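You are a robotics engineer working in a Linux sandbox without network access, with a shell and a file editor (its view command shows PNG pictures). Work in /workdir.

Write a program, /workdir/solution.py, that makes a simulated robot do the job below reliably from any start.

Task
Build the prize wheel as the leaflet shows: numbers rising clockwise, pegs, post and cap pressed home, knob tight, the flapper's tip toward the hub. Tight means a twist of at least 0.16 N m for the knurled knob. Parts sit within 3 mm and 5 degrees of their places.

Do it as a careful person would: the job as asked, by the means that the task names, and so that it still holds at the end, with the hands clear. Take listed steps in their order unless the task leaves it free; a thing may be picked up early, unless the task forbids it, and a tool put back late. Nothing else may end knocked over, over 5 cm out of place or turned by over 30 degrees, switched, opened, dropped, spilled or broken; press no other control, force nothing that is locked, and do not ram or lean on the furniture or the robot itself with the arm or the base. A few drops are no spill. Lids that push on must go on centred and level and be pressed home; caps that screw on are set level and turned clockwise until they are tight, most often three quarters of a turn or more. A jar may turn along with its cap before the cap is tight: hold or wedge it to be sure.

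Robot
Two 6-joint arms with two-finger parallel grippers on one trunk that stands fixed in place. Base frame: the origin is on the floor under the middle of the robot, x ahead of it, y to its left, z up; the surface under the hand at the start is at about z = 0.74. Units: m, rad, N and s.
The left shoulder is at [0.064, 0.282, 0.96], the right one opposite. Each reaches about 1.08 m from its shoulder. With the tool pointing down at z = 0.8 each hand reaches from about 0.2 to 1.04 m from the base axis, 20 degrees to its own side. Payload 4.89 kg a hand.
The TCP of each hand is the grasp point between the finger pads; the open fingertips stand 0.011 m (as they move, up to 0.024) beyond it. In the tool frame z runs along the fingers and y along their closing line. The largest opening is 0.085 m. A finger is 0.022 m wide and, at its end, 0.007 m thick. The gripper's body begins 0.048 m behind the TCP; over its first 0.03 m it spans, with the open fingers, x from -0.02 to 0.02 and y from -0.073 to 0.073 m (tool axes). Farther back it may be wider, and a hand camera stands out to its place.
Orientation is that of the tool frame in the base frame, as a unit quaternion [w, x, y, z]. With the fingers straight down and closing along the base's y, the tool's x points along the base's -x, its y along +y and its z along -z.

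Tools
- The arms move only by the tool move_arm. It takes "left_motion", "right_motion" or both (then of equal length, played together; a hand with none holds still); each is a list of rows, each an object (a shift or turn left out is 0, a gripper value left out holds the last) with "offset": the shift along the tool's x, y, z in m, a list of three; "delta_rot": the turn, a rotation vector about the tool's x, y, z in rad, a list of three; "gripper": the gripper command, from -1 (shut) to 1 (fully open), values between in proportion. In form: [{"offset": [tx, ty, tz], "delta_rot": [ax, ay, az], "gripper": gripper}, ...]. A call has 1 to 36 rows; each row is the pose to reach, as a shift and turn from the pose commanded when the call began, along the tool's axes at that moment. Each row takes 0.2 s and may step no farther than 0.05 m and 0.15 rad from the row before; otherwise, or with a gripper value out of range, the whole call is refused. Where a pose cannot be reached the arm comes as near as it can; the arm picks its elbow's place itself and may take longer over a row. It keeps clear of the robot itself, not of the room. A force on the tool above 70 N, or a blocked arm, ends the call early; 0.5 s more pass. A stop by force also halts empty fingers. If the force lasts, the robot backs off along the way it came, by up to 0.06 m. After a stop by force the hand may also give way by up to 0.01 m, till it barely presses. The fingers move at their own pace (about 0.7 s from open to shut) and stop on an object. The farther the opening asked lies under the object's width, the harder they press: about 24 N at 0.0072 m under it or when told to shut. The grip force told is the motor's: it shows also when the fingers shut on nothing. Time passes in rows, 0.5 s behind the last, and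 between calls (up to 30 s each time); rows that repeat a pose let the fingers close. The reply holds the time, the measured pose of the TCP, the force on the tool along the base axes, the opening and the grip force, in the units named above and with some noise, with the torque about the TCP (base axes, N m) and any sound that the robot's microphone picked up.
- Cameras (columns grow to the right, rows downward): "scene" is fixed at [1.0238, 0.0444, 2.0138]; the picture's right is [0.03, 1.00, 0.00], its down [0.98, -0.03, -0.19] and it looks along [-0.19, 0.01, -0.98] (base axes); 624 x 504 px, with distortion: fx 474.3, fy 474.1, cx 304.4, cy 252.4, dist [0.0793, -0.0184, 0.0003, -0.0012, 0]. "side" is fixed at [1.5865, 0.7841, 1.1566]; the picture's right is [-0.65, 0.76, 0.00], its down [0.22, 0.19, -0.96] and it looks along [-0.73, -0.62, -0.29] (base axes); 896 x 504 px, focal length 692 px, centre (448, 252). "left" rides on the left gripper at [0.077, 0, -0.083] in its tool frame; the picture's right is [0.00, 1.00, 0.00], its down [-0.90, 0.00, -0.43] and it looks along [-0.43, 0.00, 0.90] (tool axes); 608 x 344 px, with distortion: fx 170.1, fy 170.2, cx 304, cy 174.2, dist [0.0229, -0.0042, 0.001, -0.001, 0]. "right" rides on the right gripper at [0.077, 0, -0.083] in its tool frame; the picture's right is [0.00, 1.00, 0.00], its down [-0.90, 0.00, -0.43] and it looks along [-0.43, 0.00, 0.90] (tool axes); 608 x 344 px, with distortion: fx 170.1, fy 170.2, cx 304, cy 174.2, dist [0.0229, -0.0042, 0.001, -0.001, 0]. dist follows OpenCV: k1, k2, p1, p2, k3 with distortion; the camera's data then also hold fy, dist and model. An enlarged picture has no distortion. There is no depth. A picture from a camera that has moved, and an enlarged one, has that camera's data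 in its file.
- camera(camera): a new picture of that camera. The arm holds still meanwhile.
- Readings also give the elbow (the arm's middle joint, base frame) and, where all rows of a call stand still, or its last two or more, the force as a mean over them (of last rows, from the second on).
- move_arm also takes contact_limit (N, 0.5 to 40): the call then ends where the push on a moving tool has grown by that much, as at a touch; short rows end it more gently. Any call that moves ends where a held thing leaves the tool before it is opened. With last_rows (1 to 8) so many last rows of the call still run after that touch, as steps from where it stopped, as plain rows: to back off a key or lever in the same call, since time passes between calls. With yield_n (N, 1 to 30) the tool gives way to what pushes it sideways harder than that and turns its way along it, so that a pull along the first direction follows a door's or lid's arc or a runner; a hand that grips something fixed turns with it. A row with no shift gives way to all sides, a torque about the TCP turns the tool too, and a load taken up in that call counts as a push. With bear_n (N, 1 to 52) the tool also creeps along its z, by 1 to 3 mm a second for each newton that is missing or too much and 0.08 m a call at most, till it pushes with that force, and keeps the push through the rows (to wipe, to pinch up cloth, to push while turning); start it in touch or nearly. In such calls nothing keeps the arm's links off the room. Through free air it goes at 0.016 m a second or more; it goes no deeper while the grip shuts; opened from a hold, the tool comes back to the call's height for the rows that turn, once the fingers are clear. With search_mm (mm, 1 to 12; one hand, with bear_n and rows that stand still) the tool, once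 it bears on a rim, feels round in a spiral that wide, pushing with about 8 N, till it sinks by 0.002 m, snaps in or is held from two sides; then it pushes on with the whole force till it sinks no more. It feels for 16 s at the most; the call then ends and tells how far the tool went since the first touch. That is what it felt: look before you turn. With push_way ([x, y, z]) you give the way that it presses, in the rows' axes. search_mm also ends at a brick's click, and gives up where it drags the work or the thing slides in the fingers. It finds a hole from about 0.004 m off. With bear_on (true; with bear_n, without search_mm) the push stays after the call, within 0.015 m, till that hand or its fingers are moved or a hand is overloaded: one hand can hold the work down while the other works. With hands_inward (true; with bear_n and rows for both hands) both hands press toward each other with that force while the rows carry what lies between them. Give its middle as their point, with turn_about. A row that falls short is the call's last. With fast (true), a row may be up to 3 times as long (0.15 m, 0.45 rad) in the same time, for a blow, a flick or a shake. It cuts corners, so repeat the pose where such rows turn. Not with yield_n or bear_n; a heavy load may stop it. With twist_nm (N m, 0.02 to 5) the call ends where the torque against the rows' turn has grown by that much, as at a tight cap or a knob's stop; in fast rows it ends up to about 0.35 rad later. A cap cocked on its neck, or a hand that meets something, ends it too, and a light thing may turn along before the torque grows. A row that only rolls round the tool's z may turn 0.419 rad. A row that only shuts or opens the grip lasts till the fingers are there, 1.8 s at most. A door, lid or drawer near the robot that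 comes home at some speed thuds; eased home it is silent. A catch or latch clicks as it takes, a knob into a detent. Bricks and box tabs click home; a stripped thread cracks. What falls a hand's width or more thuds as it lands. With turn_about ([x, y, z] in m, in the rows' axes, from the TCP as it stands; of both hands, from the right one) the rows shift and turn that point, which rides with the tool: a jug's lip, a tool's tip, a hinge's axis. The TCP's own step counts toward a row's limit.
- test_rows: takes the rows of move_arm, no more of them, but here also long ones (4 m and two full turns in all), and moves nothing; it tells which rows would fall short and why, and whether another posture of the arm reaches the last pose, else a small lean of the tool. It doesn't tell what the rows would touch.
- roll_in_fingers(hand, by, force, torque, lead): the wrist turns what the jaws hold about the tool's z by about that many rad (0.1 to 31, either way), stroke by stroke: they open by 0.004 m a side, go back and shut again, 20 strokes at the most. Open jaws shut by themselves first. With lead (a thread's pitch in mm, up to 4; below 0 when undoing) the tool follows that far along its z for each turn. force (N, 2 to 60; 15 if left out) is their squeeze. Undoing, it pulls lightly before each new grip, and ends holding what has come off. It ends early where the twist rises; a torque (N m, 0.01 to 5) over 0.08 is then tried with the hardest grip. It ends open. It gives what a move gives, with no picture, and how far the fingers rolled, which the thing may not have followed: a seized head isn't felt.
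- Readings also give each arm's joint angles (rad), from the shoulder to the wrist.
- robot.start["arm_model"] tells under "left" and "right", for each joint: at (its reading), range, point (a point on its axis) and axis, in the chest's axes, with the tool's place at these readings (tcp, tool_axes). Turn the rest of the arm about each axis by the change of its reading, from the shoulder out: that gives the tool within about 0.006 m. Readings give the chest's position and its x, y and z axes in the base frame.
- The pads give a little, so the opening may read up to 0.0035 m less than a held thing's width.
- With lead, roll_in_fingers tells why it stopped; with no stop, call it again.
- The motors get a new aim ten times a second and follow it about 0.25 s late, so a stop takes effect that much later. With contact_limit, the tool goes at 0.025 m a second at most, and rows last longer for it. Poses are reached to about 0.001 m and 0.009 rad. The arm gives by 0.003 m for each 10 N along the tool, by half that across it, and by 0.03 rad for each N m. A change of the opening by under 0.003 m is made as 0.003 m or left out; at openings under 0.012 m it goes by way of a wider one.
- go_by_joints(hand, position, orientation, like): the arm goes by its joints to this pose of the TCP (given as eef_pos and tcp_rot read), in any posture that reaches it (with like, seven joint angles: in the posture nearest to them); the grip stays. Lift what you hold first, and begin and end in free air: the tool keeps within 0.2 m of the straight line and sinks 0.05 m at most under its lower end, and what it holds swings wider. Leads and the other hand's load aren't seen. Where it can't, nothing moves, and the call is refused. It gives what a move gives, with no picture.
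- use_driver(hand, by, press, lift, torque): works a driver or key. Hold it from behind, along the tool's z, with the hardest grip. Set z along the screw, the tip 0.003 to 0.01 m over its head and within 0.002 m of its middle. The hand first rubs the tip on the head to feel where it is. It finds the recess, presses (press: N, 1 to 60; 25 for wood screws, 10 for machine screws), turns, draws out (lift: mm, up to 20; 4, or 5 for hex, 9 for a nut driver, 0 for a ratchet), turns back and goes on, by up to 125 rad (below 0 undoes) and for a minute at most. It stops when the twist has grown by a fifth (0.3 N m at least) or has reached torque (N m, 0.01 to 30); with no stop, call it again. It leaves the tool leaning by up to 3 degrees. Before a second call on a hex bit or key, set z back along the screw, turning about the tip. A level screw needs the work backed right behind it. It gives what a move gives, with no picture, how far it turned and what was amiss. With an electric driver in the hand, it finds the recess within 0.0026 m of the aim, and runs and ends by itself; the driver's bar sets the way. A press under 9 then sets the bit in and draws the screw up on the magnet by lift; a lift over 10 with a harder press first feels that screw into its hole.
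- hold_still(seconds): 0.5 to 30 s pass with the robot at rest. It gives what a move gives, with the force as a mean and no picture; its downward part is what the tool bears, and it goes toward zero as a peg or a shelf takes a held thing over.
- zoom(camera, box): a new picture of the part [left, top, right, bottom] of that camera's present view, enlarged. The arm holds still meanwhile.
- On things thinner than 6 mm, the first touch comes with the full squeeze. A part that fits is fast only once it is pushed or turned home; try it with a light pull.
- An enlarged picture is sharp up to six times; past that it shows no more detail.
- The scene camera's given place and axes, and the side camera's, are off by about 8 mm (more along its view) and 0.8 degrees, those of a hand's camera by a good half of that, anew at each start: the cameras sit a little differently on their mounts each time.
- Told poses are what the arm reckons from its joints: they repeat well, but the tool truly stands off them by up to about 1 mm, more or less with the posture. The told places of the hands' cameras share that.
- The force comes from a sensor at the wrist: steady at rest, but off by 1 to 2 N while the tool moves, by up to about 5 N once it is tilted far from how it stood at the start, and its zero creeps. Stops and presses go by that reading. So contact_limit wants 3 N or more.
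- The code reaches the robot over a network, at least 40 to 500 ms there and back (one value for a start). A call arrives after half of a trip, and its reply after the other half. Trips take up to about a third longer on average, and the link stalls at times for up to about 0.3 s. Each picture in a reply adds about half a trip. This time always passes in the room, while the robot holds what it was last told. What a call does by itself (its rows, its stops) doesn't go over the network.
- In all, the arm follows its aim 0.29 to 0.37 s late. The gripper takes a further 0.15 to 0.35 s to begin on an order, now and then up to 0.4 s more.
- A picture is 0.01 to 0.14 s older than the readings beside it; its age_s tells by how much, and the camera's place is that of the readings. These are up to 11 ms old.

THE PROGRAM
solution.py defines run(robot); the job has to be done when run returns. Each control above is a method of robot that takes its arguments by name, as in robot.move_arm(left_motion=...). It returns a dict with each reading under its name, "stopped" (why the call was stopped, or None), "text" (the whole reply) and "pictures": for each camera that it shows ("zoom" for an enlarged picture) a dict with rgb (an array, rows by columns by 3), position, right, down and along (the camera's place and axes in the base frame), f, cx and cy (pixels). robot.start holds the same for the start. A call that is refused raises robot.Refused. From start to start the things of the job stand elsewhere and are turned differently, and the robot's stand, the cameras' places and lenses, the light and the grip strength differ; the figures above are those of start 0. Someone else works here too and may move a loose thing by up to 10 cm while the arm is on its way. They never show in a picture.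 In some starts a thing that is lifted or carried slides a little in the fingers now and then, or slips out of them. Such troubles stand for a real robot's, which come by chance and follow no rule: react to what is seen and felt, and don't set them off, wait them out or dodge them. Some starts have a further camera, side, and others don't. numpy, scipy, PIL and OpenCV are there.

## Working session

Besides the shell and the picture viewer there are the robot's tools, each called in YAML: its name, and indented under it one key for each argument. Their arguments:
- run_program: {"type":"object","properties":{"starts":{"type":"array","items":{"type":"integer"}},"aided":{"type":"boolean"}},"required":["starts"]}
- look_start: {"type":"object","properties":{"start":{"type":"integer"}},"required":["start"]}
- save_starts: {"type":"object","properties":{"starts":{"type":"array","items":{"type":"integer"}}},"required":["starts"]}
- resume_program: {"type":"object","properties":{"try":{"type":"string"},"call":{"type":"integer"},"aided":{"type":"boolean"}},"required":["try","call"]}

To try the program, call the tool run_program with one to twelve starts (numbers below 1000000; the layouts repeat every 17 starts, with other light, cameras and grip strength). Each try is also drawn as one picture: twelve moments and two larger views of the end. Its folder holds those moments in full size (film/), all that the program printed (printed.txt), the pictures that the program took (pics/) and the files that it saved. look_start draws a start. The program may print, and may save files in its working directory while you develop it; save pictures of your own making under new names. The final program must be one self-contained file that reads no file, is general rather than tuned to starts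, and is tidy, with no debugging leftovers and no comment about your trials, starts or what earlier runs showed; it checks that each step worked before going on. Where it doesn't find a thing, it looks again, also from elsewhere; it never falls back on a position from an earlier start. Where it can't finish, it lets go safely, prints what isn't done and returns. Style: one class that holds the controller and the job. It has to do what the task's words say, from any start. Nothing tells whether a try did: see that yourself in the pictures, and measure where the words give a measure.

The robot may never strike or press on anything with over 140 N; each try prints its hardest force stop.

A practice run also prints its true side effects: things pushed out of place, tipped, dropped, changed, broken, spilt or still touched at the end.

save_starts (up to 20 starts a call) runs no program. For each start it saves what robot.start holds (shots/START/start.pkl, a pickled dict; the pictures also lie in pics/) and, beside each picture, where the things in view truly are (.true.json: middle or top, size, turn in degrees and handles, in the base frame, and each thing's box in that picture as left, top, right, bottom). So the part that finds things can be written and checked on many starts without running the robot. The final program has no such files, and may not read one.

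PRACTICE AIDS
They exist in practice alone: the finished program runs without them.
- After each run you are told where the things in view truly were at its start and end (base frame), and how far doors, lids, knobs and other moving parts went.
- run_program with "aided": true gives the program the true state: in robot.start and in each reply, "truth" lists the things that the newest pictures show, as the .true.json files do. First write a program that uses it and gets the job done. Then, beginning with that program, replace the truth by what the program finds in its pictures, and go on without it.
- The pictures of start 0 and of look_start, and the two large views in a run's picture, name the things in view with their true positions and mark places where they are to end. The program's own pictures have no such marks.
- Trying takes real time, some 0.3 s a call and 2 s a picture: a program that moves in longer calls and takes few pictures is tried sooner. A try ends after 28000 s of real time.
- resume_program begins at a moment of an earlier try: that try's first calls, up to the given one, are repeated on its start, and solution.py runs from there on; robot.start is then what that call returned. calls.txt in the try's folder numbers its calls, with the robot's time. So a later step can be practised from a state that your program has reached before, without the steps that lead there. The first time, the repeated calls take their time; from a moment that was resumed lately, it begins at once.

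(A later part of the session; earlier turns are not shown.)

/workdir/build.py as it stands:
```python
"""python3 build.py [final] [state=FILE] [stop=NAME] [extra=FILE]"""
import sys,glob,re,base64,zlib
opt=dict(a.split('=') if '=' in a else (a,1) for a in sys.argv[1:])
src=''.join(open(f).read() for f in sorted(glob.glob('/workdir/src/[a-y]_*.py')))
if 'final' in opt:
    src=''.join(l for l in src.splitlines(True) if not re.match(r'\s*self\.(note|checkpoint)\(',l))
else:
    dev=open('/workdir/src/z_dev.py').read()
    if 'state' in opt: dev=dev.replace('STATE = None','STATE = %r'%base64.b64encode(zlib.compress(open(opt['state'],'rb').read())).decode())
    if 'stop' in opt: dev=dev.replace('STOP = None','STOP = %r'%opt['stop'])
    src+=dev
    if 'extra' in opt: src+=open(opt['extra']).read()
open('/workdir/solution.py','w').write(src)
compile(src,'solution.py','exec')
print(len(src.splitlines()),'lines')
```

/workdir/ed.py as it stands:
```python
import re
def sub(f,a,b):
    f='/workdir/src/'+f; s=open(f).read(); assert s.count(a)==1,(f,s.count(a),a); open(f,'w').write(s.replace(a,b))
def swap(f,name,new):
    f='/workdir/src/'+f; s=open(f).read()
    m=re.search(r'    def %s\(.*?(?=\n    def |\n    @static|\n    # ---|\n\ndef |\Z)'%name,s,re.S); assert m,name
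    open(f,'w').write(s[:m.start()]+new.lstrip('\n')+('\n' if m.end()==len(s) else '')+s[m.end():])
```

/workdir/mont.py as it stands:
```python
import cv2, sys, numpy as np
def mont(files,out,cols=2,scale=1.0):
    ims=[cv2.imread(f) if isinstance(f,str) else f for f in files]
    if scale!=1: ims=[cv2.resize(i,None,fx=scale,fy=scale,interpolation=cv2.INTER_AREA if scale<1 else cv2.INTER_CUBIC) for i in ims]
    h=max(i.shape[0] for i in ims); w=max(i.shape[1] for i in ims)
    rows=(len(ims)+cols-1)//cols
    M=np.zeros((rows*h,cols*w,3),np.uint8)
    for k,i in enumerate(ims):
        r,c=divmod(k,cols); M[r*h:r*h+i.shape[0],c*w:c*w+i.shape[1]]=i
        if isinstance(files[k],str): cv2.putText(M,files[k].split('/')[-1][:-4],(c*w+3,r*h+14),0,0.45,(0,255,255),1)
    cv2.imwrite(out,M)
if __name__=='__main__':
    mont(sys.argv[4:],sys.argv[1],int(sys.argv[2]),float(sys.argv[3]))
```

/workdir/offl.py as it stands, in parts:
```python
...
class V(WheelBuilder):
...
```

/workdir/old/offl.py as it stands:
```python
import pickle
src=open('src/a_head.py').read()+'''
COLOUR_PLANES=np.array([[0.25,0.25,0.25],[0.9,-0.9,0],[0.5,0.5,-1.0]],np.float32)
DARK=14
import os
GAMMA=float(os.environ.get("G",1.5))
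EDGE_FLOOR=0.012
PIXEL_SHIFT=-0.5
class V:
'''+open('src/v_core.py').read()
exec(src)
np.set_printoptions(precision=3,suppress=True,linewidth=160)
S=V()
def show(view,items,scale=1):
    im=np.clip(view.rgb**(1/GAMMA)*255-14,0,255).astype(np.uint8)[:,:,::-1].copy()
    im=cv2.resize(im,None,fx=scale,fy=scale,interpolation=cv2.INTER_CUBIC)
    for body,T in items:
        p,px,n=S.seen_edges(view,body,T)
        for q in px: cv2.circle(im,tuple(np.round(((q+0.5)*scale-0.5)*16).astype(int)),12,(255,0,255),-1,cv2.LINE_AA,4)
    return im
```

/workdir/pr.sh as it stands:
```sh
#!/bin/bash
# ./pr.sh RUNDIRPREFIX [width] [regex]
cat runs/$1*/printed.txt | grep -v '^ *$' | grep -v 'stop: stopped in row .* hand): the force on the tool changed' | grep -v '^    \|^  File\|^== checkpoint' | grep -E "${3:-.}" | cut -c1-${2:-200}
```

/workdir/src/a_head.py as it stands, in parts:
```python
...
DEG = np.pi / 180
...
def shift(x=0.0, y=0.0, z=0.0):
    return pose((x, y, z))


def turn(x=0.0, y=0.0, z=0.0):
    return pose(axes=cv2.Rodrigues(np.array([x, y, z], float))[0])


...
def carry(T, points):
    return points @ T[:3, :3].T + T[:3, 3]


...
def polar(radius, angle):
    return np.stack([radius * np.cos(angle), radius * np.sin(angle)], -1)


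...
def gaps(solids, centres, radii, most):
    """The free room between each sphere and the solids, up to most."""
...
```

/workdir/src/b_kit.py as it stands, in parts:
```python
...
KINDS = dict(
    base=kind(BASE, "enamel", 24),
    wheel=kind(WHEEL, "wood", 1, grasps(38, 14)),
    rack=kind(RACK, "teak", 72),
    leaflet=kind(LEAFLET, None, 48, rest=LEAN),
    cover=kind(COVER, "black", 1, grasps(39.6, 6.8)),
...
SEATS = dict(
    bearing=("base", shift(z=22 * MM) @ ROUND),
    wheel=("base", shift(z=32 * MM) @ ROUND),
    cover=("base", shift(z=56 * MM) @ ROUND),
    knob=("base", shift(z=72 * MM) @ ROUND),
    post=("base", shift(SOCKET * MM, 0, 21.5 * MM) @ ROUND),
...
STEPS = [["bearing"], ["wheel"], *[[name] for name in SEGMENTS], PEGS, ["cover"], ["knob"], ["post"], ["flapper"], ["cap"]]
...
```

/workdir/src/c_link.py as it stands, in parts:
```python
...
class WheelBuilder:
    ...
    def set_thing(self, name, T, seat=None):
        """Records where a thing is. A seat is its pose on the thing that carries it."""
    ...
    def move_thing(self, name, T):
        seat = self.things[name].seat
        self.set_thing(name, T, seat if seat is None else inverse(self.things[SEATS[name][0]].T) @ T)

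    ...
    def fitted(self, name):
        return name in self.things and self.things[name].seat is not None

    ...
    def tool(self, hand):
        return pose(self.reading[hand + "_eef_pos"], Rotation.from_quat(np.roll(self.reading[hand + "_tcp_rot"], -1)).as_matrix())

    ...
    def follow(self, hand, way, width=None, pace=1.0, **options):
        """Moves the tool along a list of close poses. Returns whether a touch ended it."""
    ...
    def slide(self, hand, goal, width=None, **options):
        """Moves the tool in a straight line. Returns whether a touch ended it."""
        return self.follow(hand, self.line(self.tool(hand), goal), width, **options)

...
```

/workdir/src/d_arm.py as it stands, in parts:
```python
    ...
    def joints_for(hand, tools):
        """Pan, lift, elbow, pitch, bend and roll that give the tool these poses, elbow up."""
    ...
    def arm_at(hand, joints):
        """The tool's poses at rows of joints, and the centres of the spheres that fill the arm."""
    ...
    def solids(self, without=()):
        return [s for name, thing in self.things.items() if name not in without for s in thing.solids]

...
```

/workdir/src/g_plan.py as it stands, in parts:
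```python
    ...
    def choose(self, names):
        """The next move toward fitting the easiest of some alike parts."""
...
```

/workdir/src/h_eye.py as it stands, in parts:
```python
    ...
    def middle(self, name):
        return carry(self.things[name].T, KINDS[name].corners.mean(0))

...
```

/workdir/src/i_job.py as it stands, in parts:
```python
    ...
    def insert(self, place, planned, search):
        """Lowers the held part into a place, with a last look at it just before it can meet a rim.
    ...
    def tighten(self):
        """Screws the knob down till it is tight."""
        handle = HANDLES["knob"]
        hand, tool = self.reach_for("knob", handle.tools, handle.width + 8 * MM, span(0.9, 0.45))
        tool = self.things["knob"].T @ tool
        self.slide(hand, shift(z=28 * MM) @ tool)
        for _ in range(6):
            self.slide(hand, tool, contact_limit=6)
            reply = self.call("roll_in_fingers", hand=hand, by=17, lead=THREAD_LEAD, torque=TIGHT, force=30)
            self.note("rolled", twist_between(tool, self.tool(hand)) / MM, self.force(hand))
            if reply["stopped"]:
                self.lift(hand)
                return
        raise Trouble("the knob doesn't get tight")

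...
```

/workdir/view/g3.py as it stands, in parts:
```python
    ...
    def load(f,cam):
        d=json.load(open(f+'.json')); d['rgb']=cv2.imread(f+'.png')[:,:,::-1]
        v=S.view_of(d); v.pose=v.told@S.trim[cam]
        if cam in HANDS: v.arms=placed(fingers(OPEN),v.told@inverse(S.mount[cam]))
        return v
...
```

```bash
cd /workdir && cat > t_nudge.py <<'EOF'
"""python3 t_nudge.py REPS layouts...: the k-th thing taken is moved by 6..10 cm first"""
from offl import *
def show(m):
    n=m.name
    if hasattr(m,'step'): return n[:3]+n[-1]+':%sDRAG(%.2f,%.2f)/%.1f'%(m.hand[0].upper(),*m.step[:2,3],m.cost)
    return n[:3]+n[-1]+':%s%+d%s/%.1f'%(m.hand[0].upper(),round(m.hold.tilt/DEG),'~'*m.hold.rough,m.cost)+('>(%.2f,%.2f)'%tuple(m.place[:2,3]) if hasattr(m,'place') else 'T%d'%round(m.turn/DEG) if m.turn else '')
def trial(s,which,seed):
    rng=np.random.default_rng([s,which,seed]); S=V()
    G=pickle.load(open(f'survey/layout{s}.pkl','rb'))
    for n,T in G.items(): S.set_thing(n,T)
    b=G['base'][:2,3]; S.table=np.array([[b[0]-0.42,b[1]-0.58],[b[0]+0.4,b[1]+0.6]])
    out=[];count=0;victim=None
    for names in STEPS:
        for k in range(30):
            loose=[n for n in names if not S.fitted(n)]
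            if not loose: break
            if victim and S.fitted(victim): return out
            try: m=S.choose(loose)
            except Trouble:
                n=loose[0]; out.append('NONE-%s(%.3f,%.3f)'%(n,*S.things[n].T[:2,3])); return out
            n=m.name
            if count==which:
                victim=n; T=S.things[n].T; c=S.middle(n)
                for _ in range(100):
                    d=polar(rng.uniform(0.06,0.1),rng.uniform(0,7)); U=shift(*c[:2]+d)@turn(z=rng.uniform(-0.3,0.3))@shift(*-c[:2])@T
                    pts=carry(U,KINDS[n].corners)
                    if gaps(S.solids([n]),pts,np.zeros(len(pts)),0.05).min()>0.012 and gaps(S.solids([n]),pts.mean(0)[None],np.array([0.8*KINDS[n].radius]),0.05)[0]>0.005: break
                else: return None
                S.set_thing(n,U); out.append('%s->(%.2f,%.2f)'%(n,*S.middle(n)[:2])); count+=1; continue
            count+=1
            if victim and (n==victim or m.cost>7): out.append(show(m)+('GRAZE' if m.cost>9 else ''))
            if hasattr(m,'step'): S.set_thing(n,m.step@S.things[n].T); continue
            if hasattr(m,'place'):
                S.set_thing(n,m.place)
                if n==victim: return out
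                continue
            host=SEATS[n][0]
            if m.turn: S.move_thing(host,S.things[host].T@turn(z=m.turn))
            seat=m.seat if n!='post' else SEATS[n][1][0]
            S.set_thing(n,S.things[host].T@seat,seat)
    return out
if __name__=='__main__':
  for s in map(int,sys.argv[2:]):
    for which in range(3):
        for seed in range(int(sys.argv[1])):
            r=trial(s,which,seed); print(s,which,seed,r and ' '.join(r),flush=True)
EOF
export OMP_NUM_THREADS=1 OPENBLAS_NUM_THREADS=1
(python3 t_nudge.py 12 0 1 2 3 4 5 6 7 8 > view/nudge_a.txt 2>&1 &) ; (python3 t_nudge.py 12 9 10 11 12 13 14 15 16 > view/nudge_b.txt 2>&1 &); ./pr.sh 033_start94 220 | grep -B12 -A6 refused
```

```text
[551 1079s] locate knob 0.9756 (694.2 18.3 -0.0 h0.0 t0.0) v151
[553 1083s] at grasp [ 0.25  0.09  0.08 -8.24 -0.14  0.31] [ 0.1  1.  -0.2]
[554 1086s] grip 0.0313 0.0326 [0.  1.2 0. ]
[557 1090s] locate wheel 1 (839.7 -140.8 31.5 h-63.3 t0.0) v152
[559 1093s] load knob 0.8936 (839.4 -140.3 93.3 h14.8 t0.5) v153 [ 0.41 -0.95 -0.93 -0.1  -1.19  0.4 ]
[560 1096s] down knob 9.939 [ 1.3 -1.4  2.8] [-0.13 -0.33  9.94  0.44 -3.92 -1.24]
[564 1101s] locate wheel 0.9913 (839.9 -140.5 31.5 h-63.3 t0.0) v154
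[565 1101s] inspect knob 0.9518 (840.2 -139.9 80.6 h89.9 t0.9) v155 [  0.35  -0.61   8.64 -12.43  -8.6    0.  ]
[567 1105s] locate wheel 0.9897 (839.9 -140.6 31.4 h-63.4 t0.0) v156
[568 1105s] inspect knob 0.963 (840.1 -140.0 81.1 h89.9 t0.2) v157 [ 0.26 -0.49  9.12 -1.89  3.62 -0.  ]
[571 1182s] rolled [    0.57     0.5     -2.31     3.72     2.14 -1281.85] [-0.2  0.7 -0.8]
[573 1246s] rolled [   0.37    0.7    -3.21    3.21  -11.26 2798.6 ] [-1.1  0.8 -1.2]
Setback: move_arm was refused: row 1 steps farther than a row can; nothing moved.
[579 1258s] work wheel 0.939 (839.8 -140.9 31.5 h-63.4 t0.0)
[580 1258s] locate leaflet 0.9869 (612.4 -120.1 -0.1 h-0.0 t61.0) v158
[592 1275s] locate wheel 1 (839.7 -140.6 31.5 h-63.4 t0.0) v159
[593 1275s] inspect knob 0.9146 (840.0 -139.8 74.1 h89.9 t0.1) v160 [ 0.52 -0.35  2.19 -1.07 -0.35  0.  ]
   stop: the twist at the wrist rose to the torque asked for
[597 1311s] rolled [   -0.03     0.6     -0.81     8.81     6.74 -1561.74] [ 0.2 -0.2  0.3]
```

```bash
cd /workdir && for d in runs/02[7-9]_* runs/033_*; do echo $(basename $d) $(grep rolled $d/printed.txt | sed -E 's/.*rolled \[ *([-0-9.]+) +([-0-9.]+) +([-0-9.]+) +([-0-9.]+) +([-0-9.]+) +([-0-9.]+) *\].*/(\3 \6)/' | tr '\n' ' '); done; cat view/nudge_a.txt view/nudge_b.txt | wc -l
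```

```text
027_start25 (-1.94 -1277.89) (-2.14 -1283.85) (-0.54 -525.65)
027_start26
027_start27 (-1.66 -1288.19) (-3.06 -1278.27) (-0.46 -628.53)
027_start28 (-2.33 -1279.72) (-2.93 -1289.85) (-0.33 -628.37)
028_start29 (-2.94 -1283.29) (-2.54 -1286.01) (-0.94 -586.21)
028_start30 (-2.57 -1291.74) (-3.07 -1289.04) (-0.17 -537.9)
028_start43
028_start45 (-1.72 -1295.15) (-3.72 -1303.06) (-0.62 -516.28)
029_start31 (-2.45 -1295.23) (-1.85 -1297.23) (-0.75 -2854.03)
029_start32 (-3.95 -1286.35) (-3.25 -1286.35) (-0.45 -612.61)
029_start33 (-2.5 -1295.87) (-2.2 -1285.71) (-0.2 -699.47)
029_start60
033_start111
033_start128
033_start36 (-2.16 -1287.62) (-3.06 -1289.61) (0.24 -1478.51)
033_start94 (-2.31 -1281.85) (-3.21 2798.6) (-0.81 -1561.74)
38
```

```bash
cd /workdir && sed -n '568,582p' runs/033_start94/calls.txt | cut -c1-200; python3 - <<'EOF'
import pickle
d=pickle.load(open('/workdir/shots/0/start.pkl','rb'))
for j in d['arm_model']['right']['joints'] if 'joints' in d['arm_model']['right'] else d['arm_model']['right']: print(j)
EOF
```

```text
568 1106.1 s zoom
569 1107.9 s move_arm
570 1110.4 s move_arm
571 1182.2 s roll_in_fingers
572 1185.7 s move_arm
573 1245.8 s roll_in_fingers
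574 1247.9 s move_arm
575 1250.2 s move_arm
576 1254.9 s move_arm
577 1257.9 s move_arm
578 1258.4 s zoom
579 1259.1 s zoom
580 1259.8 s camera
581 1260.4 s zoom
582 1261.0 s zoom
at
range
point
axis
slides
tcp
tool_axes
```

```bash
cd /workdir && python3 - <<'EOF'
import pickle
d=pickle.load(open('/workdir/shots/0/start.pkl','rb'))
print(d['arm_model']['right']['range'], d['arm_model']['right']['at'])
EOF
./pr.sh 033_start94 250 | sed -n '/\[573 /,/\[579 /p'; grep -n -A3 '\[573 ' runs/033_start94/printed.txt | cut -c1-250
```

```text
[[-2.96706, 2.96706], [-1.65806, 1.95477], [0.0, 0.0], [0.03491, 2.86234], [-1.15192, 4.76475], [-2.96706, 2.96706], [-3.05433, 3.05433]] [0.27541, 0.12828, 0.0, 1.64969, 1.77814, 1.56992, 0.27559]
[573 1246s] rolled [   0.37    0.7    -3.21    3.21  -11.26 2798.6 ] [-1.1  0.8 -1.2]
Setback: move_arm was refused: row 1 steps farther than a row can; nothing moved.
[579 1258s] work wheel 0.939 (839.8 -140.9 31.5 h-63.4 t0.0)
365:[573 1246s] rolled [   0.37    0.7    -3.21    3.21  -11.26 2798.6 ] [-1.1  0.8 -1.2]
366-Setback: move_arm was refused: row 1 steps farther than a row can; nothing moved.
367-[579 1258s] work wheel 0.939 (839.8 -140.9 31.5 h-63.4 t0.0)
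368-[580 1258s] locate leaflet 0.9869 (612.4 -120.1 -0.1 h-0.0 t61.0) v158
```

```bash
cd /workdir && cat > /tmp/e1.py <<'EOF'
import sys; sys.path.insert(0,'/workdir')
from ed import *
sub('i_job.py','''        for _ in range(6):
            self.slide(hand, tool, contact_limit=6)
''','''        for _ in range(6):
            joints = np.linspace(self.joints_for(hand, self.tool(hand)), self.joints_for(hand, tool), 30)
            self.follow(hand, self.arm_at(hand, joints)[0], contact_limit=6)
''')
EOF
python3 /tmp/e1.py; sleep 500; cat view/nudge_a.txt view/nudge_b.txt | wc -l; grep -h 'NONE\|GRAZE' view/nudge_?.txt
```

```text
612
4 1 3 peg 5->(1.00,-0.11) NONE-peg 5(1.001,-0.125)
5 1 1 peg 2->(0.96,-0.05) peg2:R-40~/12.9>(0.68,-0.35)GRAZE
5 1 2 peg 2->(0.94,-0.01) peg2:R-40~/11.5>(0.70,-0.33)GRAZE
7 1 4 peg 3->(1.04,-0.04) NONE-peg 3(1.030,-0.029)
7 1 10 peg 3->(1.03,0.01) peg3:L-40~/13.3>(0.67,0.10)GRAZE
9 0 0 bearing->(1.08,-0.01) NONE-bearing(1.084,-0.006)
9 0 6 bearing->(1.07,-0.00) beag:LDRAG(-0.10,-0.01)/16.9GRAZE beag:L-35/0.7
9 0 7 bearing->(1.08,-0.02) NONE-bearing(1.078,-0.015)
9 0 9 bearing->(1.07,-0.05) NONE-bearing(1.071,-0.047)
9 0 11 bearing->(1.04,-0.07) NONE-bearing(1.042,-0.066)
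9 1 0 peg 3->(1.01,-0.03) NONE-peg 3(0.995,-0.044)
9 1 1 peg 3->(1.11,-0.09) NONE-peg 3(1.098,-0.105)
9 1 3 peg 3->(1.09,-0.10) NONE-peg 3(1.078,-0.112)
9 1 4 peg 3->(1.04,-0.20) NONE-peg 3(1.034,-0.218)
9 1 6 peg 3->(1.00,-0.03) peg3:R-40~/11.9>(0.72,-0.46)GRAZE
9 1 8 peg 3->(1.09,-0.07) NONE-peg 3(1.077,-0.083)
9 1 10 peg 3->(1.01,-0.04) peg3:R-40~/13.6>(0.72,-0.47)GRAZE
9 1 11 peg 3->(1.05,-0.04) NONE-peg 3(1.038,-0.056)
11 1 0 knob->(1.08,-0.07) NONE-knob(1.082,-0.074)
11 1 3 knob->(1.08,-0.04) NONE-knob(1.078,-0.041)
11 1 6 knob->(1.09,-0.06) NONE-knob(1.091,-0.064)
11 1 7 knob->(1.09,-0.12) NONE-knob(1.092,-0.118)
12 0 0 bearing->(1.09,0.06) beag:LDRAG(-0.06,0.03)/16.5GRAZE beag:L-35/0.9
12 0 7 bearing->(1.11,0.09) NONE-bearing(1.114,0.089)
12 0 9 bearing->(1.10,0.02) NONE-bearing(1.098,0.019)
12 0 11 bearing->(1.08,-0.00) NONE-bearing(1.075,-0.005)
12 1 2 peg 1->(0.97,-0.07) peg1:R+30~/13.7>(0.42,0.23)GRAZE
12 1 3 peg 1->(0.97,-0.07) peg1:R+30~/13.3>(0.42,0.23)GRAZE
14 1 2 peg 5->(1.02,-0.14) peg5:R-40~/12.7>(0.67,-0.32)GRAZE
```

```bash
cd /workdir && grep -H "DROP" runs/0{0,1,2}*/printed.txt runs/03[0-8]*/printed.txt | sed 's/runs\///; s/\/printed.txt//' | grep -v '^032' | cut -c1-110
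```

```text
015_start0:[369 587s] DROP peg 3 (466.3 456.9 89.7 h84.6 t81.7)
018_start17:[158 249s] DROP segment 5 (918.6 318.9 104.9 h82.9 t0.1)
018_start17:[236 370s] DROP peg 3 (694.7 -139.4 151.2 h-159.5 t81.7)
019_start17:[172 279s] DROP segment 6 (902.9 281.7 49.4 h123.1 t0.2)
019_start17:[320 531s] DROP peg 1 (667.8 398.0 80.1 h-19.4 t72.6)
019_start17:[569 835s] DROP cover (675.1 -293.5 90.2 h7.2 t0.5)
019_start18:[174 202s] DROP segment 1 (608.2 -355.1 61.4 h-97.7 t0.0)
019_start18:[304 358s] DROP segment 6 (492.8 -19.7 108.8 h17.1 t0.4)
019_start19:[254 421s] DROP peg 3 (666.7 -479.8 143.3 h-75.4 t76.7)
020_start24:[178 285s] DROP peg 4 (658.7 -316.8 54.5 h43.3 t90.0)
027_start27:[157 263s] DROP segment 5 (580.8 396.7 49.8 h93.3 t0.0)
027_start27:[272 363s] DROP peg 3 (878.9 -177.1 53.4 h113.4 t90.0)
028_start30:[158 303s] DROP segment 3 (913.0 487.6 50.0 h-47.7 t0.1)
028_start30:[273 491s] DROP peg 6 (542.5 -350.9 55.4 h-137.5 t89.9)
028_start43:[65 129s] DROP peg 1 (1004.8 -135.5 7.7 h33.3 t89.8)
028_start45:[116 235s] DROP segment 1 (669.4 161.6 130.9 h96.0 t1.0)
028_start45:[249 489s] DROP segment 6 (833.3 236.2 61.0 h101.9 t0.8)
028_start45:[286 556s] DROP peg 6 (889.1 -252.1 54.9 h106.5 t90.0)
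028_start45:[369 722s] DROP peg 2 (873.9 -321.5 50.3 h73.8 t21.2)
029_start33:[205 395s] DROP segment 6 (707.7 -638.6 49.7 h60.0 t0.0)
029_start33:[226 427s] DROP segment 6 (705.0 -648.4 49.9 h65.7 t0.1)
029_start33:[355 670s] DROP peg 2 (622.5 -337.1 113.3 h-92.4 t90.2)
029_start33:[398 751s] DROP peg 2 (703.8 -22.9 84.7 h-72.5 t19.7)
029_start60:[68 111s] DROP bearing (952.0 -65.8 86.6 h-37.6 t0.2)
030_start74:[270 462s] DROP segment 6 (956.7 163.8 49.9 h7.4 t0.0)
033_start94:[134 295s] DROP segment 3 (898.1 212.4 67.7 h0.7 t3.6)
038_start60:[78 125s] DROP wheel (919.0 -498.1 50.1 h-15.0 t0.3)
```

```bash
cd /workdir && cat src/e_fit.py src/f_find.py
```

```text
    # ------------------------------------------------------------ fitting shapes to pictures

    @staticmethod
    def view_of(picture):
        """A picture as a pinhole view with smooth, nearly linear colours."""
        rgb, f = np.asarray(picture["rgb"], np.uint8), float(picture["f"])
        if picture.get("dist") is not None:
            K = np.array([[f, 0, picture["cx"]], [0, picture.get("fy", f), picture["cy"]], [0, 0, 1]])
            rgb = cv2.undistort(rgb, K, np.asarray(picture["dist"], float), None, K * [[1], [f / K[1, 1]], [1]])
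        rgb = cv2.GaussianBlur(((rgb.astype(np.float32) + DARK) / 255) ** GAMMA, (0, 0), 0.8)
        axes = Rotation.from_matrix(np.array([picture["right"], picture["down"], picture["along"]]).T)
        told = pose(picture["position"], axes.as_matrix())
        centre = np.array([picture["cx"], picture["cy"] * f / picture.get("fy", f)]) + PIXEL_SHIFT
        return Record(rgb=rgb, told=told, pose=told, f=f, centre=centre, size=np.array(rgb.shape[1::-1]),
                      arms=[], screens=[])

    @staticmethod
    def project(view, points):
        local = (points - view.pose[:3, 3]) @ view.pose[:3, :3]
        return view.centre + view.f * local[..., :2] / np.maximum(local[..., 2:], 1e-3)

    @staticmethod
    def sample(image, pixels):
        flat = np.asarray(pixels, np.float32).reshape(-1, 2)
        square = np.resize(flat, (len(flat) // 512 + 1, 512, 2))
        values = cv2.remap(image, square, None, cv2.INTER_LINEAR, borderMode=cv2.BORDER_REPLICATE)
        return values.reshape(-1, *image.shape[2:])[:len(flat)].reshape(*pixels.shape[:-1], *image.shape[2:])

    def seen_edges(self, view, body, T):
        """The shape's edge points that the view should show, their pixels and edge normals."""
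        eye = view.pose[:3, 3]
        points, tangents = outline_of(body, carry(inverse(T), eye))
        points, tangents = carry(T, points), tangents @ T[:3, :3].T
        pixels = self.project(view, points)
        keep = (pixels > 4).all(1) & (pixels < view.size - 5).all(1)
        keep[keep] = ~hidden(view.screens, points[keep], eye)
        keep[keep] = ~hidden(view.arms, eye + 1.4 * (points[keep] - eye), eye)  # also before the fingers' own edges
        points, pixels = points[keep], pixels[keep]
        along = unit(self.project(view, points + tangents[keep] * 1e-4) - pixels)
        return points, pixels, along[:, ::-1] * (1, -1)

    def edge_rows(self, view, body, T, reach):
        """How a twist of the shape moves its edges, how far the picture's lie off them, and their weights."""
        points, pixels, normals = self.seen_edges(view, body, T)
        if len(points) < 12:
            return np.zeros((0, 6)), np.zeros(0), np.zeros(0)
        steps = np.arange(-reach - 2, reach + 3)
        line = pixels[:, None] + normals[:, None] * steps[:, None]
        along = normals[:, None, ::-1] * (1, -1)
        profile = sum(self.sample(view.rgb, line + along * k) for k in (-1.5, 0, 1.5))
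        profile = profile / profile.mean(1, keepdims=True) @ COLOUR_PLANES.T / GAMMA
        slope = norm(profile[:, 2:] - profile[:, :-2]) / 2
        before, middle, after = slope[:, :-2], slope[:, 1:-1], slope[:, 2:]
        peak = (middle >= before) & (middle > after) & (middle > EDGE_FLOOR)
        merit = peak * np.sqrt(middle) * np.exp(-0.5 * (steps[2:-2] / (0.7 * reach)) ** 2)
        index = np.arange(len(points)), merit.argmax(1)
        a, b, c = before[index], middle[index], after[index]
        miss = steps[2:-2][index[1]] + 0.5 * (a - c) / np.minimum(a - 2 * b + c, -1e-9)
        weight = peak[index] * b / (b + 2 * EDGE_FLOOR)
        local = (points - view.pose[:3, 3]) @ view.pose[:3, :3]
        pull = np.c_[normals, -(normals * local[:, :2]).sum(1) / local[:, 2]] * view.f / local[:, 2:]
        pull = pull @ view.pose[:3, :3].T
        return np.c_[pull, np.cross(points - T[:3, 3], pull)], np.where(peak[index], miss, 0), weight

    @staticmethod
    def robust_step(rows, miss, weight, amounts, reach):
        """The change of the amounts, each likely within one, that best explains the misses."""
        step = np.zeros(len(amounts))
        for _ in range(4):
            w = weight / (1 + ((miss - rows @ step) / (0.4 * reach)) ** 2)
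            step = np.linalg.solve(rows.T @ (rows * w[:, None]) + np.eye(len(step)), rows.T @ (w * miss) - amounts)
        return step

    def refine(self, views, body, T, freedom, reaches=(6, 4, 3, 2, 2)):
        """Fits the shape's pose to the edges. The rows of freedom are the likely twists.

        Returns the pose and how well the pictures bear it out, from 0 to 1."""
        amounts, start, support = np.zeros(len(freedom)), T, 0.0
        for reach in reaches:
            rows, miss, weight = map(np.concatenate, zip(*[self.edge_rows(v, body, T, reach) for v in views]))
            if not len(rows):
                return start, 0.0
            rows = rows @ freedom.T
            step = self.robust_step(rows, miss, weight * min(1, 60 * len(views) / len(rows)), amounts, reach)
            amounts += step
            T = nudged(start, amounts @ freedom)
            support = float(np.mean(np.minimum(1.5 * weight, 1) * (np.abs(miss - rows @ step) < 1.5)))
        return T, support

    def sweep(self, view, body, T, twists, blur):
        """A few of T's twisted copies: those whose outlines lie on the strongest edges, the best first."""
        points, _, normals = self.seen_edges(view, body, T)
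        if len(points) < 12:
            return [T]
        pick = slice(None, None, len(points) // 120 + 1)
        arms, normals = points[pick] - T[:3, 3], normals[pick]
        turns = Rotation.from_rotvec(twists[:, 3:]).as_matrix()
        pixels = self.project(view, arms @ turns.transpose(0, 2, 1) + (T[:3, 3] + twists[:, :3])[:, None])
        smooth = np.log(cv2.GaussianBlur(view.rgb, (0, 0), blur)) @ COLOUR_PLANES.T / GAMMA
        jump = norm(self.sample(smooth, pixels + normals * blur) - self.sample(smooth, pixels - normals * blur))
        merit, best = (jump / (jump + 0.15)).mean(1), []
        while len(best) < 4 and merit.max() > 0:
            best.append(merit.argmax())
            merit[norm(pixels - pixels[best[-1]]).mean(1) < 2.5 * blur] = 0
        return [nudged(T, twists[k]) for k in best] or [T]

    def contrast(self, view, body, T):
        """How sharply the colour changes across the shape's edges, from 0 to 1."""
        _, pixels, normals = self.seen_edges(view, body, T)
        inner, outer = (np.log(self.sample(view.rgb, pixels + side * normals)) for side in (-1.5, 1.5))
        jump = norm((outer - inner) @ COLOUR_PLANES.T) / GAMMA
        return float((jump / (jump + 0.1)).sum() / max(len(jump), 12))

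    def match(self, view, body, T, slide, swing=0.0, steps=8, tries=1):
        """Finds a shape that stands within slide and swing of T, at T's height."""
        scale = view.f / norm(T[:3, 3] - view.pose[:3, 3])
        step = max(slide / steps, 1.5 / scale)
        angles = span(swing, step / norm(body.edges[:, :3]).max())
        twists = grid(span(slide, step), span(slide, step), [0], [0], [0], angles)
        freedom = np.diag([4 * MM, 4 * MM, 0.3 * MM, 0, 0, 0.1 if swing else 0])
        return self.best_fit(view, body, [self.refine([view], body, guess, freedom, (int(1.5 * step * scale) + 1, 4, 3, 2, 2))
                                          for guess in self.sweep(view, body, T, twists, max(0.7 * step * scale, 1.2))[:tries]])

    def best_fit(self, view, body, fits):
        """Of some poses with their supports, the one that explains the most of a view."""
        return max(fits, key=lambda fit: fit[1] * len(self.seen_edges(view, body, fit[0])[0]) ** 0.5)

    # ------------------------------------------------------------ finding things on the table

    def chart(self, views):
        """The table from above: each cell's colour against that of the bare table around it."""
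        cells = np.c_[grid(*map(np.arange, CHART_SIZE)) * CELL + CHART_CORNER, np.full(np.prod(CHART_SIZE), CHART_LEVEL)]
        total = np.zeros((*CHART_SIZE, 4), np.float32)
        for view in views:
            pixels = self.project(view, cells).reshape(*CHART_SIZE, 2).astype(np.float32)
            weight = np.clip(np.minimum(pixels, view.size - 1 - pixels).min(-1), 0, 99).astype(np.float32)
            weight *= (view.f / norm(cells - view.pose[:3, 3]).reshape(CHART_SIZE) * MM) ** 4
            weight[self.shadow(view.arms, view.pose[:3, 3], 3)] = 0
            total += np.dstack([cv2.remap(view.rgb, pixels, None, cv2.INTER_LINEAR), weight > 0]) * weight[..., None]
        shown = total[..., 3] > 0
        light = np.log(np.maximum(total[..., :3], 1e-15) / np.maximum(total[..., 3:], 1e-12)) / GAMMA
        smooth = cv2.GaussianBlur(light, (0, 0), 0.8)
        slope = np.hypot(cv2.Sobel(smooth, -1, 1, 0), cv2.Sobel(smooth, -1, 0, 1)).max(-1) / 8
        flat = cv2.morphologyEx(np.uint8(shown & (slope < 0.02)), cv2.MORPH_OPEN, np.ones((5, 5), np.uint8))
        limits = self.table if self.table is not None else self.extent(flat)
        top = ((cells[:, :2] >= limits[0]) & (cells[:, :2] < limits[1])).all(1).reshape(CHART_SIZE)
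        bare = self.largest(flat & top)
        known = np.dstack([light, np.ones(CHART_SIZE, np.float32)]) * bare[..., None] + (0, 0, 0, 1e-9)
        around = cv2.GaussianBlur(known, (0, 0), 6) + 0.02 * cv2.GaussianBlur(known, (0, 0), 20) \
            + 1e-4 * known.mean((0, 1))
        return Record(tones=(light - around[..., :3] / around[..., 3:]) @ TONE_PLANES.T, free=top & shown,
                      views=views, limits=limits)

    def extent(self, flat):
        """The near and far corners of the table top, which is the largest wide patch of even colour."""
        bare = self.largest(cv2.morphologyEx(flat, cv2.MORPH_OPEN, np.ones((11, 11), np.uint8)))
        limits = [np.flatnonzero(count >= 0.25 * count.max())[[0, -1]] for count in (bare.sum(1), bare.sum(0))]
        return np.array(limits).T * CELL + CHART_CORNER

    @staticmethod
    def largest(mask):
        _, labels, sizes, _ = cv2.connectedComponentsWithStats(np.uint8(mask), connectivity=4)
        return labels == 1 + np.r_[sizes[1:, cv2.CC_STAT_AREA], 0].argmax()

    @staticmethod
    def shadow(solids, eye, border=0):
        """The chart's cells that the solids cover, as seen from the eye."""
        mask = np.zeros(CHART_SIZE, np.uint8)
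        for s in solids:
            rays = s.corners - eye
            flat = eye[:2] + rays[:, :2] * (eye[2] - CHART_LEVEL) / np.maximum(-rays[:, 2:], 0.01)
            cells = np.int32(np.round(8 * (flat - CHART_CORNER)[:, ::-1] / CELL))
            cv2.fillConvexPoly(mask, cv2.convexHull(np.ascontiguousarray(cells)), 1, shift=3)
        return cv2.dilate(mask, np.ones((2 * border + 1,) * 2, np.uint8)) > 0

    @staticmethod
    def likeness(tones, colour):
        middle, spread = COLOURS[colour]
        return np.float32(1 / (1 + (((tones - middle) / spread) ** 2).sum(-1) ** 2))

    def spots(self, chart, sort):
        """The free places whose colours best fill the sort's outline and end there: poses and merits."""
        like = self.likeness(chart.tones, sort.colour) * chart.free
        solids = placed(sort.body.solids, sort.rest)
        half = int(sort.radius / CELL) + 6
        patch = cv2.boxFilter(like, -1, (half, half))
        rows, columns = np.nonzero(patch >= 0.2 * patch.max())
        first = np.maximum([rows.min() - half, columns.min() - half], 0)
        like, taken = (np.float32(a[first[0]:rows.max() + half, first[1]:columns.max() + half]) for a in (like, ~chart.free))
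        best, angles = np.zeros_like(like), np.zeros_like(like)
        for spin in spins(sort.turns):
            inside = np.zeros((2 * half + 1,) * 2, np.uint8)
            for s in placed(solids, spin):
                cells = np.int32(np.round(8 * (s.corners[:, 1::-1] / CELL + half)))
                cv2.fillConvexPoly(inside, cv2.convexHull(np.ascontiguousarray(cells)), 1, shift=3)
            border = cv2.dilate(inside, np.ones((7, 7), np.uint8)) - inside
            kernel = np.float32(inside / inside.sum() - 0.7 * border / border.sum())
            merit = cv2.filter2D(like, -1, kernel, borderType=cv2.BORDER_CONSTANT) \
                - cv2.filter2D(taken, -1, np.float32(0.3 * border / border.sum()))
            angles[merit > best], best = heading(spin), np.maximum(merit, best)
        found = []
        while len(found) < (8 if sort.turns == 1 else 3) and best.max() > 0.12:
            _, merit, _, cell = cv2.minMaxLoc(best)
            place = shift(*(CHART_CORNER + (first + cell[::-1]) * CELL), TABLE)
            found.append((place @ turn(z=angles[cell[::-1]]) @ sort.rest, merit))
            cv2.circle(best, cell, half - 3, 0, -1)
        return found

    def spot_leaflet(self, chart):
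        """The leaflet's foot is the straight edge that its bluish paper turns toward the base."""
        paper = np.uint8((chart.tones[..., 1:].sum(-1) < -0.06) & chart.free)
        for change, size in ((cv2.MORPH_OPEN, 2), (cv2.MORPH_CLOSE, 5)):
            paper = cv2.morphologyEx(paper, change, np.ones((size, size), np.uint8))
        outline = cv2.findContours(np.uint8(self.largest(paper)), cv2.RETR_EXTERNAL, cv2.CHAIN_APPROX_NONE)[0]
        points = np.vstack(outline or [np.zeros((1, 1, 2))])[:, 0, ::-1] * CELL + CHART_CORNER
        facing = np.arctan2(*(self.things["base"].T[:2, 3] - points.mean(0))[::-1])
        lines = []
        for angle in facing + span(40 * DEG, 0.5 * DEG):
            ahead = points @ polar(1, angle)
            lines += [(angle, points[np.abs(ahead - level) < 3 * MM]) for level in ahead.max() - np.arange(40) * CELL]
        angle, foot = max(lines, key=lambda line: len(line[1]))
        middle = np.percentile(foot, (2, 98), axis=0).mean(0)
        return shift(*middle, TABLE) @ turn(z=angle) @ LEAN, len(foot) * CELL / 0.42

    def best_view(self, views, T, radius):
        """The most enlarged view that shows this much around T, else the one that shows the most."""
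        def worth(view):
            pixel, scale = self.project(view, T[:3, 3]), view.f / norm(T[:3, 3] - view.pose[:3, 3])
            room = np.minimum(pixel, view.size - pixel).min() / scale
            return min(room, radius), round(np.log(scale), 1), room
        return max(views, key=worth)

    def guesses(self, chart, name, sort):
        """Poses at which the chart may show a thing, with their merits."""
        if name == "leaflet":
            return [self.spot_leaflet(chart)]
        if sort is KINDS["post"] and "rack" in self.things:
            return [(self.things["rack"].T @ shift(end * POST_IN_RACK * MM, 0, 15 * MM), 0.6) for end in (-1, 1)]
        return [(T, merit) for spot, merit in self.spots(chart, sort) for T in self.either_way(sort, spot)]

    @staticmethod
    def either_way(sort, T):
        """A pose and, for a part that lies on its side, the pose with the ends changed."""
        return T @ inverse(sort.rest) @ spins(2 if sort.lying else 1) @ sort.rest

    def find(self, chart, name, ghosts, lenience):
        """Looks for a thing in the free part of the chart, but not at the ghosts. Returns its pose, or None."""
        fits = [(1.35 - lenience, None)]
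        for sort in self.sorts(name):
            for T, merit in self.guesses(chart, name, sort):
                view = self.best_view(chart.views, T, min(sort.radius, 0.22))
                view.screens = self.solids(without=[name])
                slide = np.clip(0.15 * sort.radius, 3 * MM, 9 * MM)
                T, support = self.match(view, sort.body, T, slide, 0 if sort.turns == 1 else 2.5 / sort.turns)
                support += self.contrast(view, sort.body, T)
                self.note("find", name, merit, support, T)
                small = min(17 * MM / sort.radius, 1)  # shadows pass for small things more easily
                if all(norm(ghost - T[:3, 3]) > 6 * MM for ghost in ghosts):
                    fits.append((support + 0.5 * merit - 0.35 * small, T))
        return max(fits, key=lambda fit: fit[0])[1]

    def chart_things(self, views, names, ghosts=(), lenience=0.0):
        """Finds the named things, the large ones first, beside all others. Returns the chart."""
        chart = self.chart(views)
        for name in names:
            self.things.pop(name, None)
        for name in [None] + [name for name in KINDS if name in names]:
            T = name and self.find(chart, name, ghosts, lenience)
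            if T is not None:
                self.set_thing(name, T)
            for eye in {tuple(view.pose[:3, 3]) for view in views}:
                chart.free &= ~self.shadow(self.solids(), np.array(eye), 1)
        return chart
```

```bash
cd /workdir && python3 build.py && cp -r src old/src_0610
```

```text
1896 lines
```

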